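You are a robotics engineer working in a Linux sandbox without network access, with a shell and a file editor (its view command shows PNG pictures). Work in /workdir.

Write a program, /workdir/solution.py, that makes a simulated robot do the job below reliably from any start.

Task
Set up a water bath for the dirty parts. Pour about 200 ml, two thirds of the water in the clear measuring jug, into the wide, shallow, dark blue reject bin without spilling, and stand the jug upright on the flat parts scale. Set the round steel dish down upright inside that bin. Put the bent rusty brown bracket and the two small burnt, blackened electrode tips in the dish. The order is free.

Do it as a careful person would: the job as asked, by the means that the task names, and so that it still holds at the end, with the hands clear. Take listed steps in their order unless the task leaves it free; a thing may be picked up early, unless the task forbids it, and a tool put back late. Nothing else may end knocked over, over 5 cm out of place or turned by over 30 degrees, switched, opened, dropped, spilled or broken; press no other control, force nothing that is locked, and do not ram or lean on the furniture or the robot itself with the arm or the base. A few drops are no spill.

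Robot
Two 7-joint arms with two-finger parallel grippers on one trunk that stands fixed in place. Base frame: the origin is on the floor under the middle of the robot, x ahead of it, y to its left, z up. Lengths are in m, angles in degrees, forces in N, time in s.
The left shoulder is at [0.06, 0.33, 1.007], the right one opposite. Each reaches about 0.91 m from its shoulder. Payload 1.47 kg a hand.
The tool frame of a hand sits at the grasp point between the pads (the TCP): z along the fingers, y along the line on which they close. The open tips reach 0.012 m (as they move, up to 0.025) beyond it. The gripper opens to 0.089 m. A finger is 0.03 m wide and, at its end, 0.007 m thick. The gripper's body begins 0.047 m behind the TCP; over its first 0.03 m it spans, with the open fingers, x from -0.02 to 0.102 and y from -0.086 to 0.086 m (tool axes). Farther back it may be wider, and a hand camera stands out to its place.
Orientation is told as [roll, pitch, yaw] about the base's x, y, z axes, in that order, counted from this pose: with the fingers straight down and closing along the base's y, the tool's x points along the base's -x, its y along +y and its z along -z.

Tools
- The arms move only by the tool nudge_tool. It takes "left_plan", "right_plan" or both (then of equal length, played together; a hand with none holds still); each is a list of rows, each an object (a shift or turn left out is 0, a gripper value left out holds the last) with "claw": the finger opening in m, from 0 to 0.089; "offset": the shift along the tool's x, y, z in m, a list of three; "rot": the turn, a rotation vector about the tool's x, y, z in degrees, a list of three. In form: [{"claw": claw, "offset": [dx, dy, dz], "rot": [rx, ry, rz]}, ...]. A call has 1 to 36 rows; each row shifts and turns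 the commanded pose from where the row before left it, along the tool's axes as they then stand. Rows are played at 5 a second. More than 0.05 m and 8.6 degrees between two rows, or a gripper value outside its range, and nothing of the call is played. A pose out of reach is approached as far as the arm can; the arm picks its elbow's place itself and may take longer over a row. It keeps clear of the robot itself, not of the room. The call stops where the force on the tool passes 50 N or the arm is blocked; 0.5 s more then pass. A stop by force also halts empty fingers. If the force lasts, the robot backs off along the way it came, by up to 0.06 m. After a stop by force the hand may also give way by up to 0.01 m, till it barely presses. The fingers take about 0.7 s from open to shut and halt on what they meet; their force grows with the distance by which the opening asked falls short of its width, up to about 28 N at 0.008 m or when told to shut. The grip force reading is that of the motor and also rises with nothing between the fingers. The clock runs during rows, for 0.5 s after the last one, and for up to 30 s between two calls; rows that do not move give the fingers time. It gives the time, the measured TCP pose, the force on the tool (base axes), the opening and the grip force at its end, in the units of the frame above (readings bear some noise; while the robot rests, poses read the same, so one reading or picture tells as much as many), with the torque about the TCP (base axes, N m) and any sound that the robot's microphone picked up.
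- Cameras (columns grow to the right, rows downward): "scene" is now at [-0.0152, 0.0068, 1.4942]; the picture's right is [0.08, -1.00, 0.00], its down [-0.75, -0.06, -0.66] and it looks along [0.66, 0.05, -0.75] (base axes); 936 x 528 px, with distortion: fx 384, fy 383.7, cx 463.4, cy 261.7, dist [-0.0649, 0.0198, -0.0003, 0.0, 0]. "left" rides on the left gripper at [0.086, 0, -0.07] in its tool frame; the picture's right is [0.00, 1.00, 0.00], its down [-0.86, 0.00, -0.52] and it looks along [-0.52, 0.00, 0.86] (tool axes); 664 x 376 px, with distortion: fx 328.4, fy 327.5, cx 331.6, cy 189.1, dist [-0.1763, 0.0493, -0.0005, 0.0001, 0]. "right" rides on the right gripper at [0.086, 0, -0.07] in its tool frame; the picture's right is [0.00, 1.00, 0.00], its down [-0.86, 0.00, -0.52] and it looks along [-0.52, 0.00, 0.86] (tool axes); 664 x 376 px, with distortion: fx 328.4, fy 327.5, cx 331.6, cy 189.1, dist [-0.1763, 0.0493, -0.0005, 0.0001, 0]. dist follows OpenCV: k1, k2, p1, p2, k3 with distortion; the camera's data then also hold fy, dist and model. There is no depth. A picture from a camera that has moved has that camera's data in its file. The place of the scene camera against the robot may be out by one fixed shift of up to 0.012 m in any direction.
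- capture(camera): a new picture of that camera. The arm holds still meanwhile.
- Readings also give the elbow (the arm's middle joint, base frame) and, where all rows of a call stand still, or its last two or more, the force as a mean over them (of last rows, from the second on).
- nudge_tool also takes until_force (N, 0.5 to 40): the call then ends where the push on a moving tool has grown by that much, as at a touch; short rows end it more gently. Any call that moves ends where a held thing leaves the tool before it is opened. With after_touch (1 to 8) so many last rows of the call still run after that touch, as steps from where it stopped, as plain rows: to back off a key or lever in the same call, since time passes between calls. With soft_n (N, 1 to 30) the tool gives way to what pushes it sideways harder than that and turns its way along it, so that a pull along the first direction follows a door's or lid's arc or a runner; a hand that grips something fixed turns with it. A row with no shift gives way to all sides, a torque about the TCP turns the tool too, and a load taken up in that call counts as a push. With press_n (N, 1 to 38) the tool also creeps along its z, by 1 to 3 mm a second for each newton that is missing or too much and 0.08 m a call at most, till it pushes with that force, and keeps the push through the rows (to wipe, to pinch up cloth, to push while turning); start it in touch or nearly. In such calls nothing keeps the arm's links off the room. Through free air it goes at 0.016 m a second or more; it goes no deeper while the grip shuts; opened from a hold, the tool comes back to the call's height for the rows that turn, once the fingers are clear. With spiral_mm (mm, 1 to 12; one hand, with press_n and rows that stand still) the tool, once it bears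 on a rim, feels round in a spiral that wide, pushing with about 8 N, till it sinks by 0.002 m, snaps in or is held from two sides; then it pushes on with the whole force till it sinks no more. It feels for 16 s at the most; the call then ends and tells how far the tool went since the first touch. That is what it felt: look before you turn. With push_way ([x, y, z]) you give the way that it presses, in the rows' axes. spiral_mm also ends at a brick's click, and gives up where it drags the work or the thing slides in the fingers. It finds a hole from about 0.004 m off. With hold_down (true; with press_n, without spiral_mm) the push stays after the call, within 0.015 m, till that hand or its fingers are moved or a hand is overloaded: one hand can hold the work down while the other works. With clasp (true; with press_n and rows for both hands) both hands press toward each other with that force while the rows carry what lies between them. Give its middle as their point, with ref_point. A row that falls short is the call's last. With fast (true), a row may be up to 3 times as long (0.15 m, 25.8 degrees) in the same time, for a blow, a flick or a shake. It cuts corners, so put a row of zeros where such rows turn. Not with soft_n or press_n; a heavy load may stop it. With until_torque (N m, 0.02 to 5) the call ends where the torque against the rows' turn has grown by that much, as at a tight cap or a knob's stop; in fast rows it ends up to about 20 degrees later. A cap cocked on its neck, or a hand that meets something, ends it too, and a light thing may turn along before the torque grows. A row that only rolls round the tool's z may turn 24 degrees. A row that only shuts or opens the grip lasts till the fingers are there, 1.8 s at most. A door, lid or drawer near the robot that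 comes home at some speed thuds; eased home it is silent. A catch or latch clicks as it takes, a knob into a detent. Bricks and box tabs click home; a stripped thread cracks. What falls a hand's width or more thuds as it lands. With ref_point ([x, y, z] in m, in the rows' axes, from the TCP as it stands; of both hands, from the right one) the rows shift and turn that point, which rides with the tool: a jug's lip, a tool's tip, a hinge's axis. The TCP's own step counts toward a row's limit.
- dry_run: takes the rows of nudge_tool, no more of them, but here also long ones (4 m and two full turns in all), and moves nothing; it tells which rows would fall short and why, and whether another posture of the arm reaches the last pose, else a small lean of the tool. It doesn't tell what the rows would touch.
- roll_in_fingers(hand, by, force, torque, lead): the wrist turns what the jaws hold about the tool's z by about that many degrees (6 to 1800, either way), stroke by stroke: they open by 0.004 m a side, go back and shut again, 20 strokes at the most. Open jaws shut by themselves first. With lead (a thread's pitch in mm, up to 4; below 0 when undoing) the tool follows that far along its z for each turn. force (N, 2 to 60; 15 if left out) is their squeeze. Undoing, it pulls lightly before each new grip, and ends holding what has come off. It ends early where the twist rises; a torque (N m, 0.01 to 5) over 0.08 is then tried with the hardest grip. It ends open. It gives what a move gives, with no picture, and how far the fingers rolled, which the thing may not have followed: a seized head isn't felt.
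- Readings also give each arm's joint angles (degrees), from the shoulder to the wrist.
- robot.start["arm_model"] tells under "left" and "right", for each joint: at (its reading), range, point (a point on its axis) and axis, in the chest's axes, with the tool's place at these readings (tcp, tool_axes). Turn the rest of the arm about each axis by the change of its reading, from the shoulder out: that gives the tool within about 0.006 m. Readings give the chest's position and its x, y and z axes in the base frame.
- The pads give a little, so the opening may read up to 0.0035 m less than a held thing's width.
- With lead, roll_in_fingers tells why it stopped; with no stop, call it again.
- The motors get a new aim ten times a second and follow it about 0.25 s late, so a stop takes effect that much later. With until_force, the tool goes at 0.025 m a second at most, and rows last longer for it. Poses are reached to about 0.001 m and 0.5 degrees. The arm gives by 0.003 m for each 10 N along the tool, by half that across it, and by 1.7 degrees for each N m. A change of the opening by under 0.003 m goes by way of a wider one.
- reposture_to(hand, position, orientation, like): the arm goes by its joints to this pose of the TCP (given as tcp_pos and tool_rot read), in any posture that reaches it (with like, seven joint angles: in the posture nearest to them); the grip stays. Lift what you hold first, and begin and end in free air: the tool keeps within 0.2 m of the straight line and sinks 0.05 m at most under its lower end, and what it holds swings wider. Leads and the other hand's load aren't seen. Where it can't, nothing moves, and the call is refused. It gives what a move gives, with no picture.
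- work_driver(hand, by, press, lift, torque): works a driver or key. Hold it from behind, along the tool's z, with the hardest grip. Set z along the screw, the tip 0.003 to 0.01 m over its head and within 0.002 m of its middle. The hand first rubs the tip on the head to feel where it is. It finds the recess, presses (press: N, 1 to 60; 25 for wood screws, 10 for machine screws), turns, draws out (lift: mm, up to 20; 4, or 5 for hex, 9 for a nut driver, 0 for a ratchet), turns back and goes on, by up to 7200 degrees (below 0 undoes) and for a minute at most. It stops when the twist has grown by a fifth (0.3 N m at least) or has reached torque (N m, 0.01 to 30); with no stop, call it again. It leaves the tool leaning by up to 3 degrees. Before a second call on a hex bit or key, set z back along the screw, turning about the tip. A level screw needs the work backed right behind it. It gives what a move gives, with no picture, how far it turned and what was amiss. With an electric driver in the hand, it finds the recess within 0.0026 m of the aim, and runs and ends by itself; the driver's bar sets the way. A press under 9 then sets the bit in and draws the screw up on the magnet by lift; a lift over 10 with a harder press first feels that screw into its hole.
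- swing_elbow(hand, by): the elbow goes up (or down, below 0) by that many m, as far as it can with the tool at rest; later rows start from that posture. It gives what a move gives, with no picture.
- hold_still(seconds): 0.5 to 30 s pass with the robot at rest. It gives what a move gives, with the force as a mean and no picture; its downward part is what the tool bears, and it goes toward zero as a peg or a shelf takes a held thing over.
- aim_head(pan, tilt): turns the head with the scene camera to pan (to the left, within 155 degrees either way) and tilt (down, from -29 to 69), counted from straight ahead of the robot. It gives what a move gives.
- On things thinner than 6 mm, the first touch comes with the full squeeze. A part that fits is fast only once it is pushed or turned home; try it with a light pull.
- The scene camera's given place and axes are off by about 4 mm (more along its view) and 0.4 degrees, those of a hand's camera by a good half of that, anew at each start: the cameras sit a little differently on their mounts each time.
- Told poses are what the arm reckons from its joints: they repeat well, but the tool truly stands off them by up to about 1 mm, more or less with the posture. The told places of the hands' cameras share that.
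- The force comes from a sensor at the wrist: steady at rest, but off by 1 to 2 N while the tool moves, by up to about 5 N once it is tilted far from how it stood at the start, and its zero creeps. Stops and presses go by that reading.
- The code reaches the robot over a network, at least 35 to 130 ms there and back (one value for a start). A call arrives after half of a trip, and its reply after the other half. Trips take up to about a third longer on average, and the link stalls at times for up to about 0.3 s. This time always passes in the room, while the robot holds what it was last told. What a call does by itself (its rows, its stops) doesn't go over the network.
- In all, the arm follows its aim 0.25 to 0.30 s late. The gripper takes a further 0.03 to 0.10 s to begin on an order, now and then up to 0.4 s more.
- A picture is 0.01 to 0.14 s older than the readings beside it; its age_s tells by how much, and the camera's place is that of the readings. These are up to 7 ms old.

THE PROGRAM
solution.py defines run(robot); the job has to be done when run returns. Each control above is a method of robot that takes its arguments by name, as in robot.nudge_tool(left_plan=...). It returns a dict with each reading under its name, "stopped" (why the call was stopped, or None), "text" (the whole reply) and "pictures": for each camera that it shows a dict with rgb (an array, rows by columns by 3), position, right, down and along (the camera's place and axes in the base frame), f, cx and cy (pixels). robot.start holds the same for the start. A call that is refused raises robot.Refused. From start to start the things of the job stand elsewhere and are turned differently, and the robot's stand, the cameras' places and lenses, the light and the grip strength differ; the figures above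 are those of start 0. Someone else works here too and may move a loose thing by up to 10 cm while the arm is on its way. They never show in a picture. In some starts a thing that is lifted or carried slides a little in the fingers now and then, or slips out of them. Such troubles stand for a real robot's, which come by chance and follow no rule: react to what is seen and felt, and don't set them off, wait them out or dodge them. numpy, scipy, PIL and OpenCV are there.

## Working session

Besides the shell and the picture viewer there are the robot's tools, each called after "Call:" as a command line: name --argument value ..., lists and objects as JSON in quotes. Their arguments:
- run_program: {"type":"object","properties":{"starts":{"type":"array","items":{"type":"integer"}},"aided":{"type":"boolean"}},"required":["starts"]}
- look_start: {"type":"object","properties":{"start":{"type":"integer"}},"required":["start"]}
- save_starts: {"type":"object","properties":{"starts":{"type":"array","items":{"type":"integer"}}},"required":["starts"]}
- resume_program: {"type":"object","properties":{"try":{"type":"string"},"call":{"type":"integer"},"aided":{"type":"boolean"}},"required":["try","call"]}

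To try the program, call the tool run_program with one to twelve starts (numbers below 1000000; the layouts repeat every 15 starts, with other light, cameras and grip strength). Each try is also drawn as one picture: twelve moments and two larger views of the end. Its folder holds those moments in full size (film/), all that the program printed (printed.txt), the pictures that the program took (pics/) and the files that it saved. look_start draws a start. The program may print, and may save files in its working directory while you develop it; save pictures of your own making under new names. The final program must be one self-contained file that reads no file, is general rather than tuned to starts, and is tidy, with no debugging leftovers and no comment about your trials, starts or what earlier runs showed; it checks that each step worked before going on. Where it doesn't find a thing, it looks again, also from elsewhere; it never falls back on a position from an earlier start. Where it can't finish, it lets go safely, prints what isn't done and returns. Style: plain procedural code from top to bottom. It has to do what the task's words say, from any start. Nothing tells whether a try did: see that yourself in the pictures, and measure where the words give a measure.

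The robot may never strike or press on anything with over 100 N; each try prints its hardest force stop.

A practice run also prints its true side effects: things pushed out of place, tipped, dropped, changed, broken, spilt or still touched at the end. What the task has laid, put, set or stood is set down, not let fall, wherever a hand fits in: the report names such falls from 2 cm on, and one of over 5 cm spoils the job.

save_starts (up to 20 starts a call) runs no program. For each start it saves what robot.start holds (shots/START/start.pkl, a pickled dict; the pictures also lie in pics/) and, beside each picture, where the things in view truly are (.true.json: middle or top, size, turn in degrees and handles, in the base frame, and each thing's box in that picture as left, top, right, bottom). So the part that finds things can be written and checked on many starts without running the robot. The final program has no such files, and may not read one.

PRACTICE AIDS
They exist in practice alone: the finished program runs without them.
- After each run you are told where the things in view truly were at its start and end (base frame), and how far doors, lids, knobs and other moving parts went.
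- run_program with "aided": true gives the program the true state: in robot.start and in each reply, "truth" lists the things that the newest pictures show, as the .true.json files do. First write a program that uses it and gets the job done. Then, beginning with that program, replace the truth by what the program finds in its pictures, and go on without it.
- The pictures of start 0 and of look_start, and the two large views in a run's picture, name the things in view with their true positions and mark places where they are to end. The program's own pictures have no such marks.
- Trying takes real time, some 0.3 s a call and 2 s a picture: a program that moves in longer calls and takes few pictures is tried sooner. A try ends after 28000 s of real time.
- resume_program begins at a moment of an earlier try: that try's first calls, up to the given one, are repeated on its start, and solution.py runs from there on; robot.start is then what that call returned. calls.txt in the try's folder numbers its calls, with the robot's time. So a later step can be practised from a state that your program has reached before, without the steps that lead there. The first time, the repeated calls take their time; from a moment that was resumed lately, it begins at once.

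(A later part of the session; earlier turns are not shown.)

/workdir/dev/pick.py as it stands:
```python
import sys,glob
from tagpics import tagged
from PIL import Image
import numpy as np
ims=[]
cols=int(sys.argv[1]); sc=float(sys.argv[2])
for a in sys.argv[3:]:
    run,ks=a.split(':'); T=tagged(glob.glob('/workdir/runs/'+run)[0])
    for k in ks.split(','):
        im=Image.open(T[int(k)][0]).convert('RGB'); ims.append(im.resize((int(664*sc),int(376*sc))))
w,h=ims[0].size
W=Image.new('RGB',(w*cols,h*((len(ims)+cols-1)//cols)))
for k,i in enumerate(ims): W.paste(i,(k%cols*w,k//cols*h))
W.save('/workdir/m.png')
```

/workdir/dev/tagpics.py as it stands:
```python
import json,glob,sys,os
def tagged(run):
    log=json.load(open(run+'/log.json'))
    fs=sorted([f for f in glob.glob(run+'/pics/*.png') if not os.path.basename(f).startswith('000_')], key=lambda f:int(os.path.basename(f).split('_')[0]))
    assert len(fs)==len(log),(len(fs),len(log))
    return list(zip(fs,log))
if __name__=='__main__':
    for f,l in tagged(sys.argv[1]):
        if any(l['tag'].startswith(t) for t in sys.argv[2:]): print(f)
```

Call:
run_program --starts '[105,106,107,108,109,110,111,112,114]'

```text
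start 105: the program ran to its end; ended at 512 s after 291 calls; force stops 0; side effects: none; picture: runs/022_start105/film.png
truly, at the start (base frame, m): measuring jug middle [0.67, -0.281, 0.972], turned 46.0 degrees; blue reject bin middle [0.659, -0.05, 0.95], turned -89.0 degrees; parts scale pan top [0.642, -0.5, 0.918], turned 90.0 degrees; steel parts dish middle [0.749, 0.303, 0.921], turned -133.0 degrees; reject bin top [0.659, -0.05, 0.904], turned -89.0 degrees; bent rusty bracket middle [0.569, 0.41, 0.911], turned 8.0 degrees; burnt electrode tip middle [0.747, 0.446, 0.909], turned 48.0 degrees; burnt electrode tip middle [0.724, 0.506, 0.909], turned -165.0 degrees; parts scale middle [0.66, -0.5, 0.909], turned 90.0 degrees
truly, at the end (base frame, m): measuring jug middle [0.639, -0.515, 0.99], turned -89.0 degrees; blue reject bin middle [0.659, -0.05, 0.95], turned -89.0 degrees; parts scale pan top [0.642, -0.5, 0.918], turned 90.0 degrees; steel parts dish middle [0.693, -0.056, 0.925], turned 143.0 degrees; reject bin top [0.659, -0.05, 0.904], turned -89.0 degrees; bent rusty bracket middle [0.712, -0.058, 0.929], turned -82.0 degrees; burnt electrode tip middle [0.664, -0.072, 0.927], turned -40.0 degrees; burnt electrode tip middle [0.658, -0.037, 0.927], turned 151.0 degrees
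truly, parts that move: parts scale tare button slides from 0 (shut) to 2 (open) mm: -0 at the start, -0 to -0 on the way, -0 at the end
Trouble: the jug has slid in the fingers.
The water bath is set up.
clock 511.8 pictures 59 water 89

start 106: the program ran to its end; ended at 663 s after 373 calls; force stops 0; side effects: none; picture: runs/022_start106/film.png
truly, at the start (base frame, m): measuring jug middle [0.68, 0.274, 0.972], turned -122.0 degrees; blue reject bin middle [0.426, 0.493, 0.95], turned -24.0 degrees; parts scale pan top [0.783, 0.124, 0.918], turned 135.0 degrees; steel parts dish middle [0.223, 0.668, 0.921], turned 135.0 degrees; reject bin top [0.426, 0.493, 0.904], turned -24.0 degrees; bent rusty bracket middle [0.266, 0.967, 0.911], turned -10.0 degrees; burnt electrode tip middle [0.132, 0.814, 0.909], turned 32.0 degrees
truly, at the end (base frame, m): measuring jug middle [0.793, 0.107, 0.99], turned -61.0 degrees; blue reject bin middle [0.426, 0.493, 0.95], turned -24.0 degrees; parts scale pan top [0.783, 0.124, 0.918], turned 135.0 degrees; steel parts dish middle [0.401, 0.445, 0.925], turned 61.0 degrees; reject bin top [0.426, 0.493, 0.904], turned -24.0 degrees; bent rusty bracket middle [0.387, 0.439, 0.929], turned -84.0 degrees; burnt electrode tip middle [0.421, 0.402, 0.927], turned 176.0 degrees; burnt electrode tip middle [0.421, 0.422, 0.927], turned -75.0 degrees
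truly, parts that move: parts scale tare button slides from 0 (shut) to 2 (open) mm: -0 at the start, -0 to -0 on the way, -0 at the end
Trouble: the left hand was stopped in row 9 (left hand): the held thing left the tool; the commanded pose is now the measured one.
Trouble: the left hand was stopped in row 8 (left hand): the held thing left the tool; the commanded pose is now the measured one.
Trouble: the first tip is nowhere to be seen.
Not done: put the first tip in the dish.
clock 662.8 pictures 79 water 102

start 107: the program ran to its end; ended at 390 s after 205 calls; force stops 0; side effects: none; picture: runs/022_start107/film.png
truly, at the start (base frame, m): measuring jug middle [0.58, -0.247, 0.972], turned 168.0 degrees; blue reject bin middle [0.671, 0.101, 0.95], turned 110.0 degrees; parts scale pan top [0.642, -0.43, 0.918], turned 90.0 degrees; steel parts dish middle [0.63, 0.35, 0.921], turned 90.0 degrees; reject bin top [0.671, 0.101, 0.904], turned 110.0 degrees; bent rusty bracket middle [0.817, 0.386, 0.911], turned 47.0 degrees; burnt electrode tip middle [0.702, 0.45, 0.909], turned 10.0 degrees; burnt electrode tip middle [0.641, 0.666, 0.909], turned 142.0 degrees
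truly, at the end (base frame, m): measuring jug middle [0.648, -0.443, 0.99], turned -55.0 degrees; blue reject bin middle [0.671, 0.101, 0.95], turned 110.0 degrees; parts scale pan top [0.642, -0.43, 0.918], turned 90.0 degrees; steel parts dish middle [0.719, 0.129, 0.925], turned 95.0 degrees; reject bin top [0.671, 0.101, 0.904], turned 110.0 degrees; bent rusty bracket middle [0.726, 0.147, 0.929], turned -19.0 degrees; burnt electrode tip middle [0.721, 0.099, 0.927], turned 70.0 degrees; burnt electrode tip middle [0.68, 0.104, 0.927], turned 150.0 degrees
truly, parts that move: parts scale tare button slides from 0 (shut) to 2 (open) mm: -0 at the start, -0 to -0 on the way, -0 at the end
The water bath is set up.
clock 390.1 pictures 40 water 100

start 108: the program ran to its end; ended at 368 s after 207 calls; force stops 0; side effects: none; picture: runs/022_start108/film.png
truly, at the start (base frame, m): measuring jug middle [0.561, -0.34, 0.972], turned -1.0 degrees; blue reject bin middle [0.641, -0.109, 0.95], turned -108.0 degrees; parts scale pan top [0.642, -0.561, 0.918], turned 90.0 degrees; steel parts dish middle [0.609, 0.22, 0.921], turned -106.0 degrees; reject bin top [0.641, -0.109, 0.904], turned -108.0 degrees; bent rusty bracket middle [0.829, 0.16, 0.911], turned -174.0 degrees; burnt electrode tip middle [0.749, 0.42, 0.909], turned 81.0 degrees; burnt electrode tip middle [0.55, 0.581, 0.909], turned 43.0 degrees
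truly, at the end (base frame, m): measuring jug middle [0.644, -0.573, 0.99], turned -93.0 degrees; blue reject bin middle [0.641, -0.109, 0.95], turned -108.0 degrees; steel parts dish middle [0.662, -0.119, 0.925], turned -153.0 degrees; reject bin top [0.641, -0.109, 0.904], turned -108.0 degrees; bent rusty bracket middle [0.675, -0.109, 0.929], turned 135.0 degrees; burnt electrode tip middle [0.633, -0.135, 0.927], turned 47.0 degrees; burnt electrode tip middle [0.657, -0.154, 0.927], turned 73.0 degrees
truly, parts that move: parts scale tare button slides from 0 (shut) to 2 (open) mm: -0 at the start, -0 to -0 on the way, -0 at the end
The water bath is set up.
clock 368.5 pictures 42 water 94

start 109: the program ran to its end; ended at 387 s after 207 calls; force stops 0; side effects: none; picture: runs/022_start109/film.png
truly, at the start (base frame, m): measuring jug middle [0.662, -0.104, 0.972], turned 15.0 degrees; blue reject bin middle [0.692, 0.218, 0.95], turned 89.0 degrees; parts scale pan top [0.692, -0.328, 0.918], turned 90.0 degrees; steel parts dish middle [0.613, 0.465, 0.921], turned 3.0 degrees; reject bin top [0.692, 0.218, 0.904], turned 89.0 degrees; bent rusty bracket middle [0.796, 0.459, 0.911], turned -153.0 degrees; burnt electrode tip middle [0.642, 0.581, 0.909], turned -107.0 degrees; burnt electrode tip middle [0.611, 0.762, 0.909], turned 160.0 degrees
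truly, at the end (base frame, m): measuring jug middle [0.699, -0.342, 0.99], turned -64.0 degrees; blue reject bin middle [0.692, 0.218, 0.95], turned 89.0 degrees; parts scale pan top [0.692, -0.328, 0.918], turned 90.0 degrees; steel parts dish middle [0.722, 0.22, 0.925], turned 124.0 degrees; reject bin top [0.692, 0.218, 0.904], turned 89.0 degrees; bent rusty bracket middle [0.711, 0.226, 0.929], turned -92.0 degrees; burnt electrode tip middle [0.762, 0.239, 0.927], turned 32.0 degrees; burnt electrode tip middle [0.755, 0.202, 0.927], turned -140.0 degrees
truly, parts that move: parts scale tare button slides from 0 (shut) to 2 (open) mm: -0 at the start, -0 to -0 on the way, -0 at the end
The water bath is set up.
clock 386.7 pictures 41 water 95

start 110: the program ran to its end; ended at 391 s after 203 calls; force stops 0; side effects: none; picture: runs/022_start110/film.png
truly, at the start (base frame, m): measuring jug middle [0.503, -0.261, 0.972], turned -179.0 degrees; blue reject bin middle [0.59, 0.012, 0.95], turned -96.0 degrees; parts scale pan top [0.554, -0.43, 0.918], turned 90.0 degrees; steel parts dish middle [0.614, 0.355, 0.921], turned -76.0 degrees; reject bin top [0.59, 0.012, 0.904], turned -96.0 degrees; bent rusty bracket middle [0.818, 0.421, 0.911], turned 64.0 degrees; burnt electrode tip middle [0.444, 0.364, 0.909], turned 70.0 degrees; burnt electrode tip middle [0.462, 0.671, 0.909], turned -9.0 degrees
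truly, at the end (base frame, m): measuring jug middle [0.553, -0.443, 0.99], turned -82.0 degrees; blue reject bin middle [0.59, 0.012, 0.95], turned -96.0 degrees; parts scale pan top [0.554, -0.43, 0.918], turned 90.0 degrees; steel parts dish middle [0.641, 0.005, 0.925], turned 140.0 degrees; reject bin top [0.59, 0.012, 0.904], turned -96.0 degrees; bent rusty bracket middle [0.658, 0.008, 0.929], turned -83.0 degrees; burnt electrode tip middle [0.61, 0.016, 0.927], turned -120.0 degrees; burnt electrode tip middle [0.616, -0.017, 0.927], turned 148.0 degrees
truly, parts that move: parts scale tare button slides from 0 (shut) to 2 (open) mm: -0 at the start, -0 to -0 on the way, -0 at the end
The water bath is set up.
clock 391.0 pictures 39 water 93

start 111: the program ran to its end; ended at 410 s after 205 calls; force stops 0; side effects: none; picture: runs/022_start111/film.png
truly, at the start (base frame, m): measuring jug middle [0.652, -0.186, 0.972], turned 39.0 degrees; blue reject bin middle [0.671, 0.101, 0.95], turned -4.0 degrees; parts scale pan top [0.692, -0.402, 0.918], turned 90.0 degrees; steel parts dish middle [0.673, 0.409, 0.921], turned -22.0 degrees; reject bin top [0.671, 0.101, 0.904], turned -4.0 degrees; bent rusty bracket middle [0.875, 0.327, 0.911], turned -176.0 degrees; burnt electrode tip middle [0.563, 0.717, 0.909], turned -161.0 degrees; burnt electrode tip middle [0.691, 0.579, 0.909], turned 6.0 degrees; parts scale middle [0.71, -0.402, 0.909], turned 90.0 degrees
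truly, at the end (base frame, m): measuring jug middle [0.695, -0.412, 0.99], turned -65.0 degrees; blue reject bin middle [0.671, 0.101, 0.95], turned -4.0 degrees; parts scale pan top [0.692, -0.402, 0.918], turned 90.0 degrees; steel parts dish middle [0.671, 0.079, 0.925], turned -19.0 degrees; reject bin top [0.671, 0.101, 0.904], turned -4.0 degrees; bent rusty bracket middle [0.668, 0.093, 0.929], turned -174.0 degrees; burnt electrode tip middle [0.655, 0.049, 0.927], turned 128.0 degrees; burnt electrode tip middle [0.696, 0.056, 0.927], turned -96.0 degrees
truly, parts that move: parts scale tare button slides from 0 (shut) to 2 (open) mm: -0 at the start, -0 to -0 on the way, -0 at the end
The water bath is set up.
clock 410.4 pictures 40 water 96

start 112: the program ran to its end; ended at 583 s after 339 calls; force stops 0; side effects: none; picture: runs/022_start112/film.png
truly, at the start (base frame, m): measuring jug middle [0.517, -0.33, 0.972], turned -164.0 degrees; blue reject bin middle [0.512, 0.05, 0.95], turned 180.0 degrees; parts scale pan top [0.592, -0.544, 0.918], turned 90.0 degrees; steel parts dish middle [0.739, 0.242, 0.921], turned -123.0 degrees; reject bin top [0.512, 0.05, 0.904], turned 180.0 degrees; bent rusty bracket middle [0.819, 0.434, 0.911], turned 68.0 degrees; burnt electrode tip middle [0.462, 0.566, 0.909], turned 140.0 degrees; burnt electrode tip middle [0.689, 0.56, 0.909], turned 55.0 degrees
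truly, at the end (base frame, m): measuring jug middle [0.591, -0.557, 0.99], turned -85.0 degrees; blue reject bin middle [0.512, 0.05, 0.95], turned 180.0 degrees; parts scale pan top [0.592, -0.544, 0.918], turned 90.0 degrees; steel parts dish middle [0.514, 0.077, 0.925], turned -115.0 degrees; reject bin top [0.512, 0.05, 0.904], turned 180.0 degrees; bent rusty bracket middle [0.544, 0.132, 0.937], turned 86.0 degrees; burnt electrode tip middle [0.503, 0.053, 0.927], turned 100.0 degrees; burnt electrode tip middle [0.544, 0.065, 0.927], turned 62.0 degrees
truly, parts that move: parts scale tare button slides from 0 (shut) to 2 (open) mm: -0 at the start, -0 to -0 on the way, -0 at the end
Trouble: the left hand was stopped in row 18 (left hand): the held thing left the tool; the commanded pose is now the measured one.
Trouble: the fingers got no hold of the bracket.
Trouble: the fingers got no hold of the bracket.
Trouble: the fingers got no hold of the bracket.
Trouble: the bracket is no longer where it was.
Not done: put the bracket in the dish.
clock 583.0 pictures 67 water 105

start 114: the program ran to its end; ended at 523 s after 276 calls; force stops 0; side effects: none; picture: runs/022_start114/film.png
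truly, at the start (base frame, m): measuring jug middle [0.534, -0.11, 0.972], turned 152.0 degrees; blue reject bin middle [0.616, 0.174, 0.95], turned -110.0 degrees; parts scale pan top [0.592, -0.304, 0.918], turned 90.0 degrees; steel parts dish middle [0.588, 0.489, 0.921], turned 8.0 degrees; reject bin top [0.616, 0.174, 0.904], turned -110.0 degrees; bent rusty bracket middle [0.9, 0.336, 0.911], turned -32.0 degrees; burnt electrode tip middle [0.464, 0.527, 0.909], turned -145.0 degrees; burnt electrode tip middle [0.485, 0.731, 0.909], turned 93.0 degrees
truly, at the end (base frame, m): measuring jug middle [0.577, -0.297, 0.99], turned 164.0 degrees; blue reject bin middle [0.616, 0.174, 0.95], turned -110.0 degrees; parts scale pan top [0.592, -0.304, 0.918], turned 90.0 degrees; steel parts dish middle [0.665, 0.171, 0.925], turned 112.0 degrees; reject bin top [0.616, 0.174, 0.904], turned -110.0 degrees; bent rusty bracket middle [0.682, 0.163, 0.929], turned 72.0 degrees; burnt electrode tip middle [0.649, 0.194, 0.927], turned -27.0 degrees; burnt electrode tip middle [0.632, 0.164, 0.927], turned -178.0 degrees
truly, parts that move: parts scale tare button slides from 0 (shut) to 2 (open) mm: -0 at the start, -0 to -0 on the way, -0 at the end
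Trouble: the left hand was stopped in row 12 (left hand): the held thing left the tool; the commanded pose is now the measured one.
The water bath is set up.
clock 522.6 pictures 52 water 104
```

```bash
cd /workdir; grep -n "" runs/022_start112/trace.txt | sed -n '45,400p' | grep -v "move  off" | cut -c1-210
```

```text
45: 115.3    move the force on the tool changed by as much as w off [ 0.    -0.     0.013] tcp [ 0.547 -0.577  1.042] z [ 0.06  0.05 -1.  ] gap 0.0048 F [0.1, -0.5, -1.9] q [-5, 13, -27, 90, 11, 77, 17]
46: 123.1 look #14 right view_from<jug_is_served
47: 123.1    refind scale True [ 0.609 -0.541 -0.75 ] on bench  | 0.62@0 0.33@1 0.32@34 0.19@43 0.1s
48: 123.1    DISPLAY 265
49: 123.1    refind jug True [  0.589  -0.539 -91.65 ] on scale  | 0.62@0 0.16@16 0.11@47 0.11@40 0.0s
50: 123.1 == serve_jug () True
52: 134.9 look #15 left view_from<close_in
53: 134.9    refind dish True [0.738 0.244 0.   ] on bench  | 0.77@0 0.29@25 0.28@21 0.27@21 0.0s
55: 142.8 look #16 left view_from<close_in
56: 142.8    refind bracket True [ 0.819  0.436 67.5  ] on bench  | 0.76@0 0.56@18 0.50@18 0.27@17 0.1s
57: 142.8    grip opening 0.076 clutter 2.47 0.1s
58: 142.8    plan take the bracket: cost 4.32
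60: 152.7 look #17 left grasp<outer
61: 152.7    refind bracket True [ 0.818  0.437 68.75 ] on bench  | 0.78@0 0.29@14 0.29@14 0.29@14 0.0s
63: 158.1    shut 0.048
64: 158.1    GRASPED bracket tcp [0.815 0.438 0.937] z [ 0.47 -0.18 -0.86] gap 0.048 F [-0.4, 0.2, -0.2] q [-13, 44, 2, 68, 21, 44, -45]
65: 158.1    lay free False room 0.0051 carry 0.100 tilt 10 0.5s
66: 158.1    plan reach into the dish: cost 3.10
67: 170.7    move the held thing left the tool; the commanded p off [0.006 0.02  0.026] tcp [0.75  0.268 1.04 ] z [ 0.6   0.21 -0.77] gap 0.0 F [-1.2, 0.8, 0.0] q [29, 21, -24, 95, -18, 32, 41]
68: 170.7 !! TROUBLE Trouble('the left hand was stopped in row 18 (left hand): the held thing left the tool; the commanded pose is now the measured one')
70: 181.7 look #18 left view_from<close_in
71: 181.7    refind dish True [0.737 0.243 0.   ] on bench  | 0.68@0 0.29@24 0.28@17 0.27@21 0.0s
72: 181.7    refind bracket False [  0.757   0.269 109.449] on dish  | 0.48@34 0.26@17 0.10@13 0.10@13 0.0s
73: 181.7    refind bracket True [ 0.781  0.31  77.5  ] on bench  | 0.52@0 0.44@11 0.42@9 0.37@23 0.1s
75: 188.2 look #19 left view_from<close_in
76: 188.2    refind bracket True [ 0.78   0.298 80.   ] on bench  | 0.55@0 0.43@15 0.37@14 0.35@17 0.1s
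77: 188.2    grip opening 0.076 clutter 2.56 0.1s
78: 188.2    plan take the bracket: cost 3.55
80: 198.3 look #20 left grasp<outer
81: 198.3    refind bracket True [ 0.768  0.3   86.25 ] on bench  | 0.64@0 0.52@5 0.27@13 0.27@13 0.1s
82: 200.1 look #21 left grasp<outer
83: 200.1    refind bracket True [ 0.768  0.301 86.25 ] on bench  | 0.63@0 0.50@8 0.19@34 0.19@34 0.1s
84: 203.9    move the force on the tool changed by as much as w off [0.    0.    0.016] tcp [0.766 0.301 0.952] z [ 0.35 -0.01 -0.94] gap 0.0759 F [-0.6, 0.0, 1.3] q [3, 33, -1, 80, 1, 46, -2]
85: 205.5 !! TROUBLE Trouble('the fingers got no hold of the bracket')
87: 213.4 look #22 left view_from<close_in
88: 213.4    refind dish True [0.738 0.243 0.   ] on bench  | 0.69@0 0.29@23 0.27@20 0.25@29 0.0s
90: 219.5 look #23 left view_from<close_in
91: 219.5    refind bracket True [ 0.782  0.304 80.   ] on bench  | 0.54@0 0.49@12 0.37@17 0.35@16 0.1s
92: 219.5    grip opening 0.076 clutter 3.30 0.1s
93: 219.5    plan take the bracket: cost 5.75
95: 229.2 look #24 left grasp<outer
96: 229.2    refind bracket True [ 0.775  0.308 85.   ] on bench  | 0.58@0 0.27@24 0.27@24 0.26@17 0.0s
97: 231.0 look #25 left grasp<outer
98: 231.0    refind bracket True [ 0.775  0.308 83.75 ] on bench  | 0.58@0 0.29@28 0.29@28 0.29@28 0.0s
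99: 234.7    move the force on the tool changed by as much as w off [-0.001  0.001  0.008] tcp [0.768 0.309 0.944] z [ 0.7  -0.08 -0.71] gap 0.0759 F [-1.7, 0.7, 0.6] q [-1, 27, 5, 106, 19, 2, -22]
100: 236.4 !! TROUBLE Trouble('the fingers got no hold of the bracket')
102: 241.7 look #26 left view_from<close_in
103: 241.7    refind dish True [0.739 0.244 0.   ] on bench  | 0.68@0 0.33@14 0.29@16 0.25@17 0.0s
105: 247.8 look #27 left view_from<close_in
106: 247.8    refind bracket True [ 0.782  0.303 80.   ] on bench  | 0.54@0 0.43@11 0.36@18 0.36@18 0.0s
107: 247.8    grip opening 0.076 clutter 2.47 0.1s
108: 247.8    plan take the bracket: cost 7.45
110: 258.1 look #28 left grasp<outer
111: 258.1    refind bracket True [ 0.766  0.309 87.5  ] on bench  | 0.56@0 0.30@29 0.29@27 0.29@29 0.0s
112: 259.9 look #29 left grasp<outer
113: 259.9    refind bracket True [ 0.766  0.309 87.5  ] on bench  | 0.57@0 0.27@17 0.27@17 0.27@17 0.0s
115: 265.6    shut 0.0693
116: 268.7 !! TROUBLE Trouble('the fingers got no hold of the bracket')
118: 274.6 look #30 left view_from<close_in
119: 274.6    refind dish True [0.739 0.244 0.   ] on bench  | 0.69@0 0.30@22 0.29@20 0.26@18 0.0s
121: 282.3 look #31 left view_from<close_in
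122: 282.3    refind bracket True [ 0.783  0.3   82.5  ] on bench  | 0.54@0 0.47@12 0.38@17 0.38@17 0.1s
123: 282.3    grip opening 0.076 clutter 2.19 0.1s
124: 282.3    plan take the bracket: cost 7.56
126: 292.5 look #32 left grasp<outer
127: 292.5    refind bracket True [ 0.764  0.308 92.5  ] on bench  | 0.57@0 0.50@20 0.30@31 0.30@31 0.0s
128: 292.5 !! TROUBLE Trouble('the bracket is no longer where it was')
130: 298.6 look #33 left view_from<close_in
131: 298.6    refind dish True [0.739 0.244 0.   ] on bench  | 0.69@0 0.30@22 0.28@20 0.25@32 0.0s
132: 298.6 == lay_part ('bracket',) False
134: 303.8 look #34 left view_from<close_in
135: 303.8    refind dish True [0.739 0.244 0.   ] on bench  | 0.70@0 0.30@22 0.28@20 0.26@11 0.0s
136: 308.6 look #35 left view_from<close_in
137: 308.6    refind first tip True [0.459 0.567 0.   ] on bench  | 0.74@0 -1.04@64 -1.06@109 -1.06@79 0.0s
138: 308.6    grip opening 0.046 clutter 0.00 0.4s
139: 308.6    plan take the first tip: cost 0.20
141: 318.4 look #36 left grasp<outer
142: 318.4    refind first tip True [0.462 0.568 0.   ] on bench  | 0.78@0 0.48@7 0.27@30 0.26@33 0.0s
144: 323.5    shut 0.0176
145: 323.5    GRASPED first tip tcp [0.459 0.567 0.932] z [ 0.29  0.18 -0.94] gap 0.0176 F [0.1, 0.0, -0.5] q [-29, -10, -2, 141, -1, 29, 1]
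146: 323.5    lay free False room 0.0123 carry 0.130 tilt 0 0.9s
147: 323.5    plan reach into the dish: cost 0.94
149: 349.8 look #37 left lay_part<achieve
150: 349.8    refind dish True [0.74  0.244 0.   ] on bench  | 0.64@0 0.28@14 0.26@20 0.16@45 0.0s
151: 354.5    move the force on the tool changed by as much as w off [0.    0.    0.008] tcp [0.722 0.219 0.946] z [ 0.33 -0.08 -0.94] gap 0.0176 F [0.3, 0.3, 0.0] q [-6, 28, 18, 92, -10, 42, 0]
153: 363.6 look #38 left view_from<close_in
154: 363.6    refind dish True [0.738 0.244 0.   ] on bench  | 0.68@0 0.34@14 0.29@18 0.25@17 0.0s
155: 363.6    refind first tip True [  0.722   0.221 -45.2  ] on dish  | 0.82@0 0.68@3 0.61@6 0.23@19 0.0s
156: 363.6 == lay_part ('first tip',) True
158: 368.9 look #39 left view_from<close_in
159: 368.9    refind dish True [0.739 0.244 0.   ] on bench  | 0.71@0 0.29@21 0.27@19 0.21@20 0.0s
161: 375.3 look #40 left view_from<close_in
162: 375.3    refind second tip True [0.686 0.561 0.   ] on bench  | 0.82@0 0.68@3 -0.44@115 -1.05@98 0.0s
163: 375.3    grip opening 0.046 clutter 0.00 0.4s
164: 375.3    plan take the second tip: cost 0.24
166: 387.3 look #41 left grasp<outer
167: 387.3    refind second tip True [0.69  0.561 0.   ] on bench  | 0.85@0 0.55@6 0.48@6 0.25@22 0.0s
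168: 389.1 look #42 left grasp<outer
169: 389.1    refind second tip True [0.69  0.561 0.   ] on bench  | 0.85@0 0.56@6 0.47@6 0.25@21 0.0s
171: 394.0    shut 0.0176
172: 394.0    GRASPED second tip tcp [0.688 0.561 0.932] z [ 0.34 -0.06 -0.94] gap 0.0176 F [0.0, 0.2, -0.1] q [-24, 29, 1, 89, 14, 46, -41]
173: 394.0    lay free True room 0.0105 carry 0.100 tilt 0 0.5s
174: 394.0    plan reach into the dish: cost 0.30
175: 398.8 look #43 left lay_part<achieve
176: 398.8    refind dish True [0.74  0.242 0.   ] on bench  | 0.50@0 0.24@28 0.23@17 0.20@16 0.0s
177: 403.3    move the force on the tool changed by as much as w off [0.002 0.    0.008] tcp [0.765 0.228 0.946] z [ 0.33 -0.06 -0.94] gap 0.0176 F [-0.1, 0.3, 0.1] q [5, 35, 4, 78, -2, 47, 0]
179: 413.4 look #44 left view_from<close_in
180: 413.4    refind dish True [0.738 0.244 0.   ] on bench  | 0.70@0 0.35@12 0.31@19 0.29@8 0.0s
181: 413.4    refind second tip True [0.763 0.229 0.066] on dish  | 0.85@0 0.59@4 0.46@5 0.13@22 0.0s
182: 413.4 == lay_part ('second tip',) True
183: 417.9 look #45 left view_from<close_in
184: 417.9    refind bin True [ 0.513  0.053 89.625] on bench  | 0.90@0 0.59@35 0.57@32 0.38@86 0.1s
186: 423.5 look #46 left view_from<close_in
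187: 423.5    refind dish True [0.739 0.244 0.   ] on bench  | 0.70@0 0.33@15 0.30@18 0.26@17 0.0s
188: 423.5    plan take the dish: cost 0.71
190: 433.2 look #47 left grasp<outer
191: 433.2    refind dish True [0.74  0.243 0.   ] on bench  | 0.57@0 0.29@9 0.25@20 0.24@11 0.0s
193: 439.0    shut 0.0053
194: 439.0    GRASPED dish tcp [0.739 0.172 0.942] z [ 0.5   0.29 -0.82] gap 0.0053 F [-2.2, 1.0, -0.2] q [22, 31, -4, 88, -37, 43, 38]
195: 440.4    plan reach into the bin: cost 0.14
196: 447.2 look #48 scene check_bin<place_dish
197: 447.2    refind bin True [ 0.512  0.055 89.25 ] on bench  | 0.63@0 0.49@52 0.45@84 0.45@84 0.2s
198: 455.2    move the force on the tool changed by as much as w off [-0.001 -0.001  0.008] tcp [0.524 0.006 0.946] z [ 0.45  0.37 -0.81] gap 0.0053 F [-0.1, -0.2, -3.1] q [42, 18, 7, 103, -43, 65, 73]
200: 465.1 look #49 left view_from<close_in
201: 465.1    refind dish True [0.517 0.08  9.242] on bin  | 0.70@0 0.36@21 0.31@20 0.23@54 0.0s
202: 465.1 == place_dish () True
203: 475.0 look #50 right view_from<jug_is_served
204: 475.0    refind scale True [ 0.609 -0.541 -0.75 ] on bench  | 0.66@0 0.35@1 0.32@35 0.15@34 0.1s
205: 475.0    DISPLAY 265
206: 475.0    refind jug True [  0.589  -0.539 -91.65 ] on scale  | 0.63@0 0.16@15 0.11@46 0.11@39 0.0s
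207: 475.0 == serve_jug () True
209: 487.3 look #51 left view_from<close_in
210: 487.3    refind dish True [0.518 0.079 9.242] on bin  | 0.68@0 0.36@21 0.33@20 0.31@11 0.0s
212: 493.8 look #52 left view_from<close_in
213: 493.8    refind bracket False [ 0.764  0.308 92.5  ] on bench  | 0.00@139 0.00@149 0.00@147 -0.02@131 0.1s
215: 503.3 look #53 left view_from<close_in
216: 503.3    refind bracket False [ 0.764  0.308 92.5  ] on bench  | 0.00@139 0.00@149 0.00@149 -0.04@136 0.1s
218: 511.3 look #54 left view_from<close_in
219: 511.3    refind bracket True [ 0.546  0.134 85.   ] on dish  | 0.63@0 0.46@15 0.37@19 0.32@14 0.1s
221: 516.5 look #55 left view_from<close_in
222: 516.5    refind dish True [0.517 0.08  9.242] on bin  | 0.70@0 0.38@21 0.27@24 0.24@37 0.0s
223: 516.5    refind bracket True [ 0.547  0.152 67.5  ] on bin  | 0.51@0 0.39@27 0.39@27 0.39@27 0.1s
225: 522.5 look #56 left view_from<close_in
226: 522.5    refind bracket True [ 0.546  0.133 85.   ] on dish  | 0.62@0 0.44@14 0.37@19 0.26@20 0.1s
228: 527.9 look #57 left view_from<close_in
229: 527.9    refind dish True [0.518 0.08  9.242] on bin  | 0.71@0 0.38@20 0.32@20 0.26@23 0.0s
230: 527.9    refind bracket True [ 0.547  0.153 68.75 ] on bin  | 0.50@0 0.39@29 0.39@29 0.39@29 0.1s
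232: 533.9 look #58 left view_from<close_in
233: 533.9    refind bracket True [ 0.546  0.133 85.   ] on dish  | 0.63@0 0.45@14 0.37@19 0.28@25 0.1s
235: 539.2 look #59 left view_from<close_in
236: 539.2    refind dish True [0.518 0.079 9.242] on bin  | 0.68@0 0.38@21 0.26@23 0.26@38 0.0s
237: 539.2    refind bracket True [ 0.546  0.154 68.75 ] on bin  | 0.50@0 0.38@29 0.38@29 0.38@29 0.1s
239: 545.1 look #60 left view_from<close_in
240: 545.1    refind bracket True [ 0.546  0.134 85.   ] on dish  | 0.64@0 0.45@14 0.37@19 0.29@25 0.1s
242: 550.6 look #61 left view_from<close_in
243: 550.6    refind dish True [0.516 0.078 9.242] on bin  | 0.68@0 0.37@22 0.26@21 0.26@35 0.0s
244: 550.6    refind bracket True [ 0.548  0.152 65.   ] on bin  | 0.50@0 0.38@27 0.38@27 0.38@27 0.1s
246: 556.6 look #62 left view_from<close_in
247: 556.6    refind bracket True [ 0.546  0.133 83.75 ] on dish  | 0.63@0 0.45@14 0.37@19 0.29@15 0.1s
249: 561.8 look #63 left view_from<close_in
250: 561.8    refind dish True [0.518 0.079 9.242] on bin  | 0.73@0 0.35@20 0.32@21 0.26@38 0.0s
251: 561.8    refind bracket True [ 0.547  0.152 66.25 ] on bin  | 0.50@0 0.39@27 0.39@27 0.39@27 0.1s
252: 561.8 == lay_part ('bracket',) False
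254: 566.8 look #64 left view_from<close_in
255: 566.8    refind dish True [0.518 0.08  9.242] on bin  | 0.68@0 0.36@21 0.28@23 0.26@37 0.0s
256: 566.8    refind first tip True [  0.502   0.057 -35.958] on dish  | 0.79@0 0.56@9 0.19@21 0.11@21 0.0s
257: 566.8 == lay_part ('first tip',) True
259: 572.0 look #65 left view_from<close_in
260: 572.0    refind dish True [0.518 0.08  9.242] on bin  | 0.71@0 0.41@11 0.38@20 0.28@55 0.0s
261: 572.0    refind second tip True [0.541 0.068 9.308] on dish  | 0.75@0 0.63@10 0.61@5 0.58@6 0.0s
262: 572.0 == lay_part ('second tip',) True
264: 577.0 look #66 left view_from<close_in
265: 577.0    refind dish True [0.518 0.079 9.242] on bin  | 0.70@0 0.38@21 0.33@21 0.27@23 0.0s
266: 577.0 == place_dish () True
267: 583.0 == park ('left',) True
268: 583.0 == park ('right',) True
```

View /workdir/runs/022_start112/film.png

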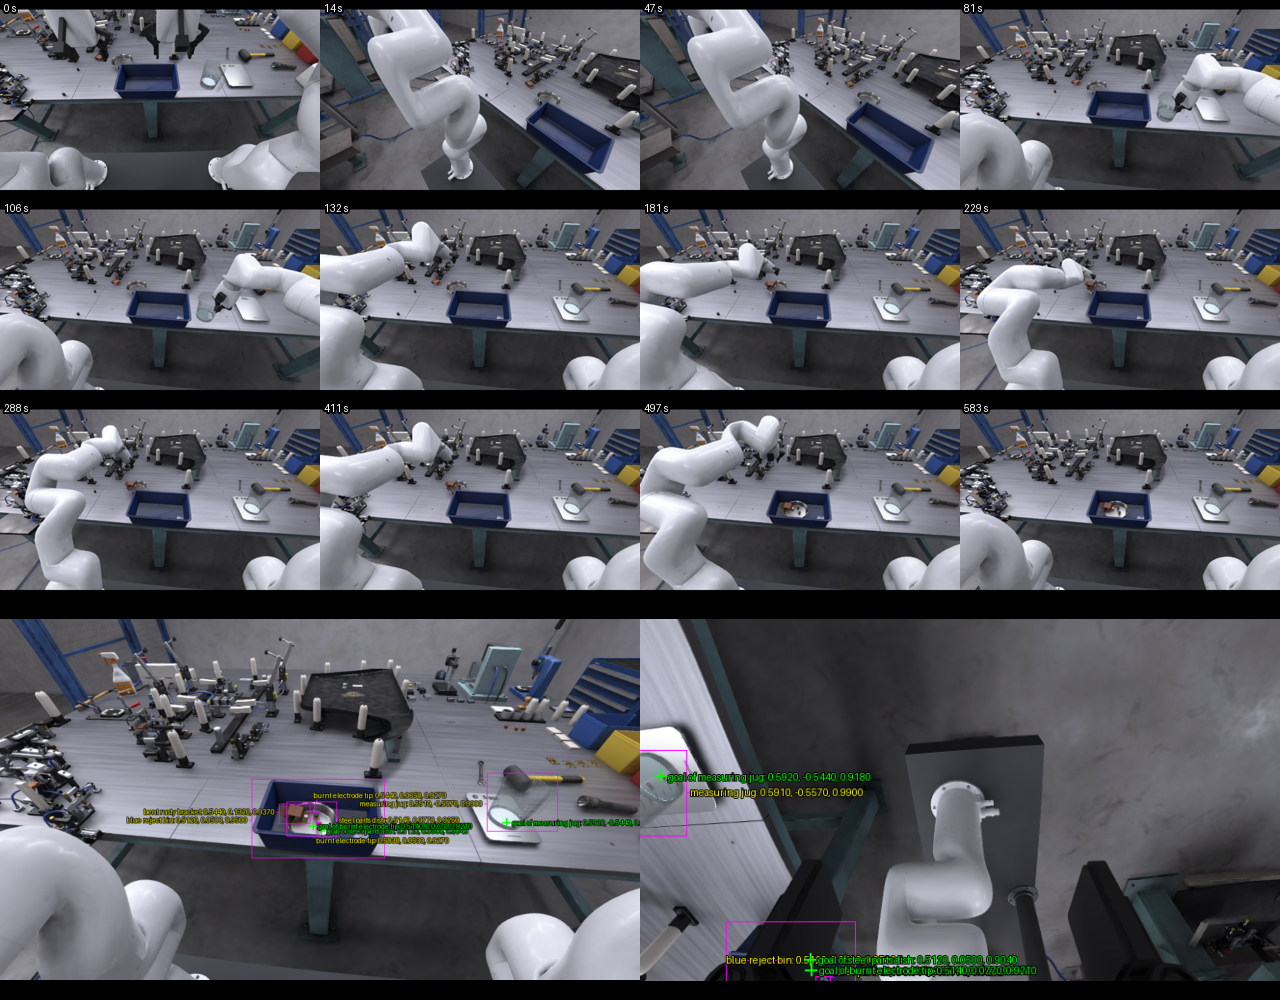

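```bash
cd /workdir/dev; python pick.py 3 0.75 '022_start112:18,19,20,24,28,32,47,54,55'
```

```text
(no output)
```

View /workdir/m.png

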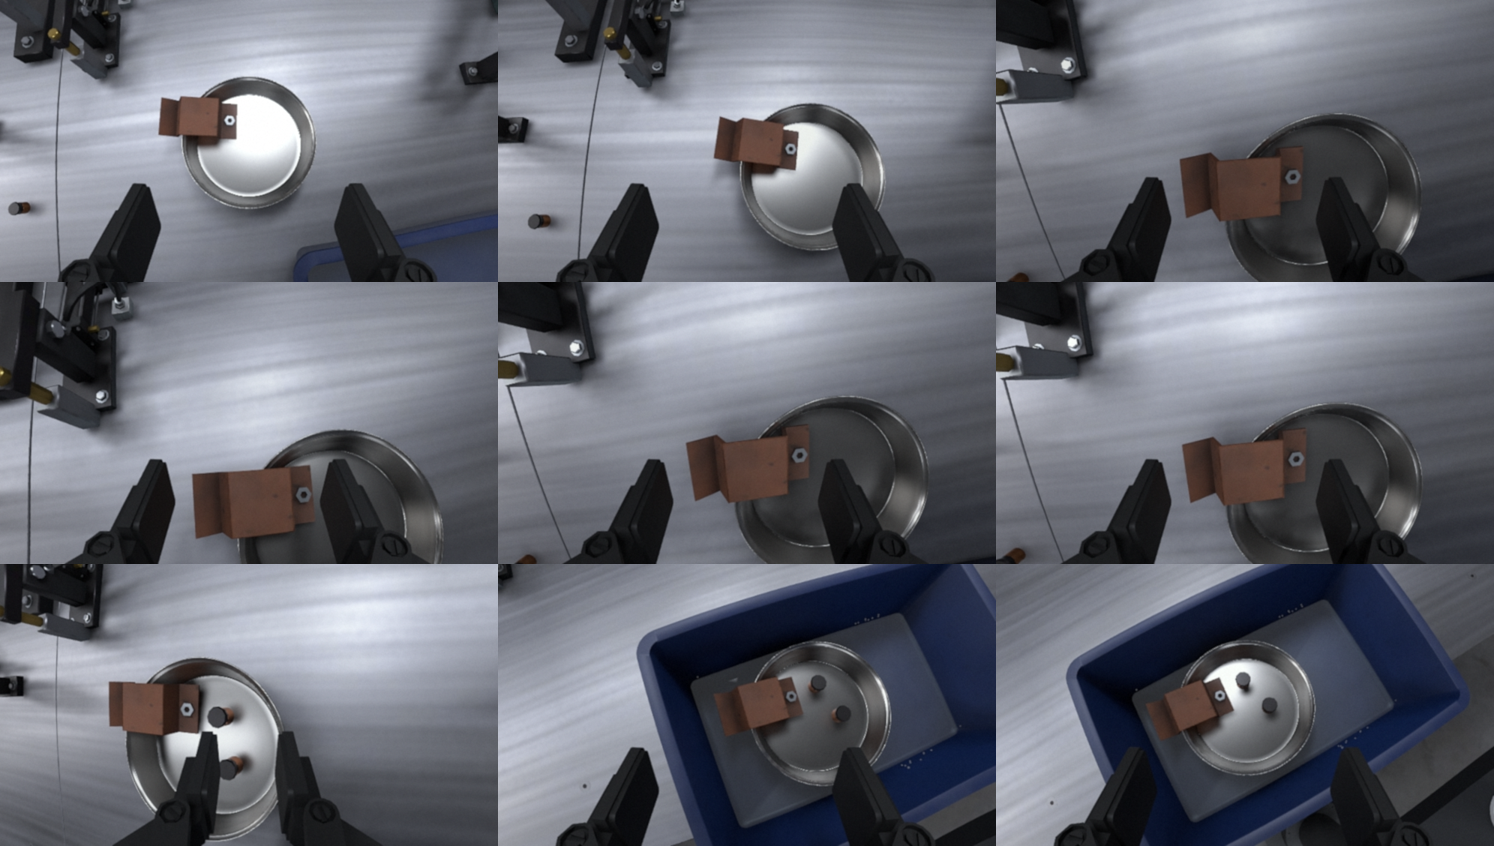

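```bash
cd /workdir; grep -v "move  off" runs/022_start106/trace.txt | sed -n '/== lay_part (.bracket/,$p' | cut -c1-190 | head -120
```

```text
 194.5 == lay_part ('bracket',) True
 198.4 look #21 left view_from<close_in
 198.4    refind dish True [0.226 0.668 0.   ] on bench  | 0.73@0 0.33@21 0.31@20 0.28@21 0.0s
 204.8 look #22 left view_from<close_in
 204.8    refind first tip True [0.133 0.813 0.   ] on bench  | 0.81@0 0.63@5 -0.78@108 -1.04@83 0.0s
 204.8    grip opening 0.046 clutter 0.00 0.3s
 204.8    plan take the first tip: cost 0.00
 215.2 look #23 left grasp<outer
 215.2    refind first tip True [0.134 0.817 0.   ] on bench  | 0.86@0 0.58@6 0.52@6 0.48@5 0.0s
 217.0 look #24 left grasp<outer
 217.0    refind first tip True [0.134 0.817 0.   ] on bench  | 0.86@0 0.59@6 0.53@6 0.28@28 0.0s
 221.8    shut 0.0177
 221.8    GRASPED first tip tcp [0.134 0.817 0.929] z [-0.    0.01 -1.  ] gap 0.0177 F [-0.1, -0.2, -0.3] q [-75, 6, -6, 116, 1, 58, -1]
 221.8    lay free False room 0.0040 carry 0.100 tilt 10 0.7s
 221.8    plan reach into the dish: cost 2.82
 233.9 look #25 left lay_part<achieve
 233.9    refind dish True [0.226 0.67  0.   ] on bench  | 0.60@0 0.35@8 0.31@10 0.28@16 0.0s
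 238.3    move the force on the tool changed by as much as w off [-0.    -0.     0.007] tcp [0.213 0.706 0.943] z [-0.07  0.17 -0.98] gap 0.0177 F [-0.3, 0.2, 0.0] q [-74, -16, 9, 139, -7, 5
 246.3 look #26 left view_from<close_in
 246.3    refind dish True [0.226 0.667 0.   ] on bench  | 0.75@0 0.31@21 0.31@20 0.27@22 0.0s
 246.3    refind first tip True [ 0.215  0.706 29.883] on dish  | 0.92@0 0.63@3 0.50@6 0.37@27 0.0s
 246.3 == lay_part ('first tip',) True
 249.9 look #27 left view_from<close_in
 249.9    refind dish True [0.226 0.668 0.   ] on bench  | 0.75@0 0.33@21 0.30@22 0.26@19 0.0s
 254.2 look #28 left view_from<close_in
 254.2    refind second tip True [-0.012  0.735  0.   ] on bench  | 0.69@0 -1.10@60 -1.11@98 -1.11@124 0.0s
 254.2    grip opening 0.046 clutter 0.00 0.3s
 254.2    plan take the second tip: cost 0.00
 263.9 look #29 left grasp<outer
 263.9    refind second tip True [-0.012  0.737  0.   ] on bench  | 0.73@0 0.52@4 0.23@35 0.23@18 0.0s
 268.8    shut 0.0177
 268.8    GRASPED second tip tcp [-0.012  0.737  0.928] z [ 0.  0. -1.] gap 0.0177 F [0.0, -0.3, -0.4] q [-95, -8, -5, 133, -1, 55, 0]
 268.8    lay free False room 0.0034 carry 0.100 tilt 10 0.9s
 268.8    plan reach into the dish: cost 2.83
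 285.9 look #30 left lay_part<achieve
 285.9    refind dish True [0.225 0.669 0.   ] on bench  | 0.57@0 0.35@10 0.23@53 0.21@39 0.0s
 290.4    move the force on the tool changed by as much as w off [-0.     0.     0.007] tcp [0.249 0.699 0.943] z [-0.01 -0.17 -0.98] gap 0.0177 F [0.2, -0.2, -0.1] q [-77, -2, 12, 122, 4, 6
 298.6 look #31 left view_from<close_in
 298.6    refind dish True [0.226 0.668 0.   ] on bench  | 0.75@0 0.32@21 0.31@21 0.27@19 0.0s
 298.6    refind second tip True [  0.249   0.693 -14.91 ] on dish  | 0.85@0 0.56@5 0.52@6 0.18@20 0.0s
 298.6 == lay_part ('second tip',) True
 302.6 look #32 left view_from<close_in
 302.6    refind bin True [ 0.428  0.49  66.   ] on bench  | 0.91@0 0.54@56 0.52@77 0.42@86 0.1s
 305.9 look #33 left view_from<close_in
 305.9    refind dish True [0.225 0.67  0.   ] on bench  | 0.76@0 0.32@20 0.31@20 0.29@17 0.0s
 305.9    plan take the dish: cost 1.86
 317.1 look #34 left grasp<outer
 317.1    refind dish True [0.226 0.666 0.   ] on bench  | 0.56@0 0.47@8 0.37@13 0.33@11 0.0s
 318.9 look #35 left grasp<outer
 318.9    refind dish True [0.226 0.665 0.   ] on bench  | 0.59@0 0.42@11 0.36@13 0.32@15 0.0s
 324.9    shut 0.0064
 324.9    GRASPED dish tcp [0.176 0.716 0.942] z [-0.15 -0.56 -0.82] gap 0.0064 F [0.9, -0.3, -0.5] q [-72, 18, -2, 98, 1, 99, 146]
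 326.9    plan reach into the bin: cost 0.26
 329.4    move the held thing left the tool; the commanded p off [-0.241  0.168 -0.   ] tcp [0.196 0.704 1.081] z [-0.19 -0.55 -0.81] gap 0.0 F [1.6, -0.3, -0.5] q [-72, 16, 2, 78, 0, 121, 1
 329.4 !! TROUBLE Trouble('the left hand was stopped in row 9 (left hand): the held thing left the tool; the commanded pose is now the measured one')
 339.2 look #36 left view_from<close_in
 339.2    refind bin True [ 0.428  0.49  66.   ] on bench  | 0.90@0 0.54@57 0.51@79 0.43@85 0.1s
 342.3 look #37 left view_from<close_in
 342.3    refind dish True [ 0.183  0.7   -4.517] on bench  | 0.70@0 0.28@18 0.28@23 0.27@25 0.0s
 346.2 look #38 left view_from<close_in
 346.2    refind dish True [ 0.186  0.697 -4.517] on bench  | 0.75@0 0.34@23 0.31@18 0.31@18 0.0s
 346.2    plan take the dish: cost 1.51
 357.2 look #39 left grasp<outer
 357.2    refind dish True [ 0.186  0.693 -4.517] on bench  | 0.54@0 0.47@2 0.28@16 0.28@23 0.0s
 358.9 look #40 left grasp<outer
 358.9    refind dish True [ 0.181  0.699 -4.517] on bench  | 0.52@0 0.47@11 0.47@11 0.28@28 0.0s
 360.7 look #41 left grasp<outer
 360.7    refind dish True [ 0.181  0.699 -4.517] on bench  | 0.52@0 0.51@2 0.46@2 0.33@17 0.0s
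 366.4    shut 0.0049
 366.4    GRASPED dish tcp [0.135 0.752 0.942] z [-0.19 -0.55 -0.81] gap 0.0049 F [3.3, -1.3, 0.5] q [-75, 24, -4, 90, -3, 102, 137]
 367.6    plan reach into the bin: cost 0.34
 369.7    move the held thing left the tool; the commanded p off [-0.294  0.215 -0.003] tcp [0.136 0.752 1.079] z [-0.19 -0.55 -0.81] gap 0.0 F [1.8, -1.0, 0.2] q [-73, 24, -6, 68, -3, 124, 
 369.7 !! TROUBLE Trouble('the left hand was stopped in row 8 (left hand): the held thing left the tool; the commanded pose is now the measured one')
 380.4 look #42 left view_from<close_in
 380.4    refind bin True [ 0.428  0.491 65.625] on bench  | 0.91@0 0.56@56 0.52@78 0.42@86 0.1s
 383.7 look #43 left view_from<close_in
 383.7    refind dish True [ 0.16   0.715 -4.464] on bench  | 0.71@0 0.30@20 0.28@11 0.26@20 0.0s
 383.7    plan take the dish: cost 1.73
 395.4 look #44 left grasp<outer
 395.4    refind dish True [ 0.157  0.716 -4.464] on bench  | 0.56@0 0.37@7 0.33@18 0.27@23 0.0s
 400.9    shut 0.0061
 400.9    GRASPED dish tcp [0.113 0.77  0.943] z [-0.19 -0.55 -0.81] gap 0.0061 F [3.4, 0.3, 1.1] q [-78, 26, -3, 86, -4, 103, 135]
 402.3    plan reach into the bin: cost 0.38
 410.5 look #45 scene check_bin<place_dish
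 410.5    refind bin True [ 0.419  0.5   67.125] on bench  | 0.53@0 0.40@45 0.29@81 0.23@59 0.1s
 418.2    move the force on the tool changed by as much as w off [-0.     0.     0.009] tcp [0.42  0.515 0.948] z [-0.55 -0.21 -0.81] gap 0.0061 F [0.2, -0.1, -3.6] q [-43, 20, 21, 96, -7, 1
 429.2 look #46 left view_from<close_in
 429.2    refind dish True [  0.402   0.442 -54.573] on bin  | 0.73@0 0.47@7 0.38@16 0.35@23 0.0s
 429.2 == place_dish () True
 434.8 look #47 left view_from<jug_is_served
 434.8    refind scale True [ 0.797  0.136 44.25 ] on bench  | 0.66@0 0.35@1 0.25@26 0.22@88 0.1s
 434.8    DISPLAY 262
 434.8    refind jug True [  0.788   0.118 -55.15 ] on scale  | 0.53@0 0.15@88 0.14@135 0.12@28 0.0s
 434.8 == serve_jug () True
 439.9 look #48 left view_from<close_in
 439.9    refind dish True [  0.401   0.442 -54.573] on bin  | 0.75@0 0.35@20 0.34@20 0.31@22 0.0s
 439.9    refind bracket True [ 0.388  0.438 97.5  ] on dish  | 0.76@0 0.30@19 0.30@19 0.30@19 0.0s
 439.9 == lay_part ('bracket',) True
 443.6 look #49 left view_from<close_in
 443.6    refind dish True [  0.401   0.442 -54.573] on bin  | 0.70@0 0.34@17 0.32@21 0.30@20 0.0s
 443.6    refind first tip False [  0.427   0.474 -24.691] on dish  | 0.12@9 0.11@10 0.11@15 0.11@15 0.0s
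 443.6    refind first tip False [  0.445   0.498 -24.691] on bin  | -0.01@5 -0.02@65 -0.06@50 -0.10@78 0.1s
 451.8 look #50 left view_from<part_is_laid
 451.8    refind first tip False [  0.445   0.498 -24.691] on bin  | 0.24@7 0.22@23 0.18@5 0.13@14 0.0s
 451.8    refind first tip False [  0.445   0.498 -24.691] on bin  | 0.03@51 -0.20@76 -0.26@88 -0.30@7 0.0s
 463.0 look #51 left view_from<part_is_laid
 463.0    refind first tip False [  0.445   0.498 -24.691] on bin  | 0.17@21 0.08@13 0.08@20 0.07@27 0.0s
 463.0    refind first tip False [  0.445   0.498 -24.691] on bin  | -0.08@21 -0.14@50 -0.20@47 -0.28@75 0.0s
 475.1 look #52 left view_from<close_in
 475.1    refind first tip False [0.11  0.664 0.   ] on bench  | -1.08@39 -1.11@120 -1.11@72 -1.11@108 0.0s
 484.3 look #53 left view_from<close_in
 484.3    refind first tip False [0.11  0.664 0.   ] on bench  | -1.05@39 -1.11@44 -1.12@110 -1.12@62 0.0s
 493.9 look #54 left view_from<close_in
 493.9    refind first tip False [0.143 0.639 0.   ] on bench  | -1.07@69 -1.11@128 -1.11@109 -1.11@89 0.0s
 500.8 look #55 left view_from<close_in
 500.8    refind first tip False [0.143 0.639 0.   ] on bench  | -1.07@58 -1.11@91 -1.12@71 -1.12@34 0.0s
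 509.4 look #56 left view_from<close_in
 509.4    refind first tip False [0.226 0.638 0.   ] on bench  | -1.02@122 -1.11@71 -1.11@91 -1.12@65 0.0s
 518.7 look #57 left view_from<close_in
 518.7    refind first tip False [0.226 0.638 0.   ] on bench  | -0.37@129 -0.64@127 -1.05@112 -1.11@127 0.0s
```

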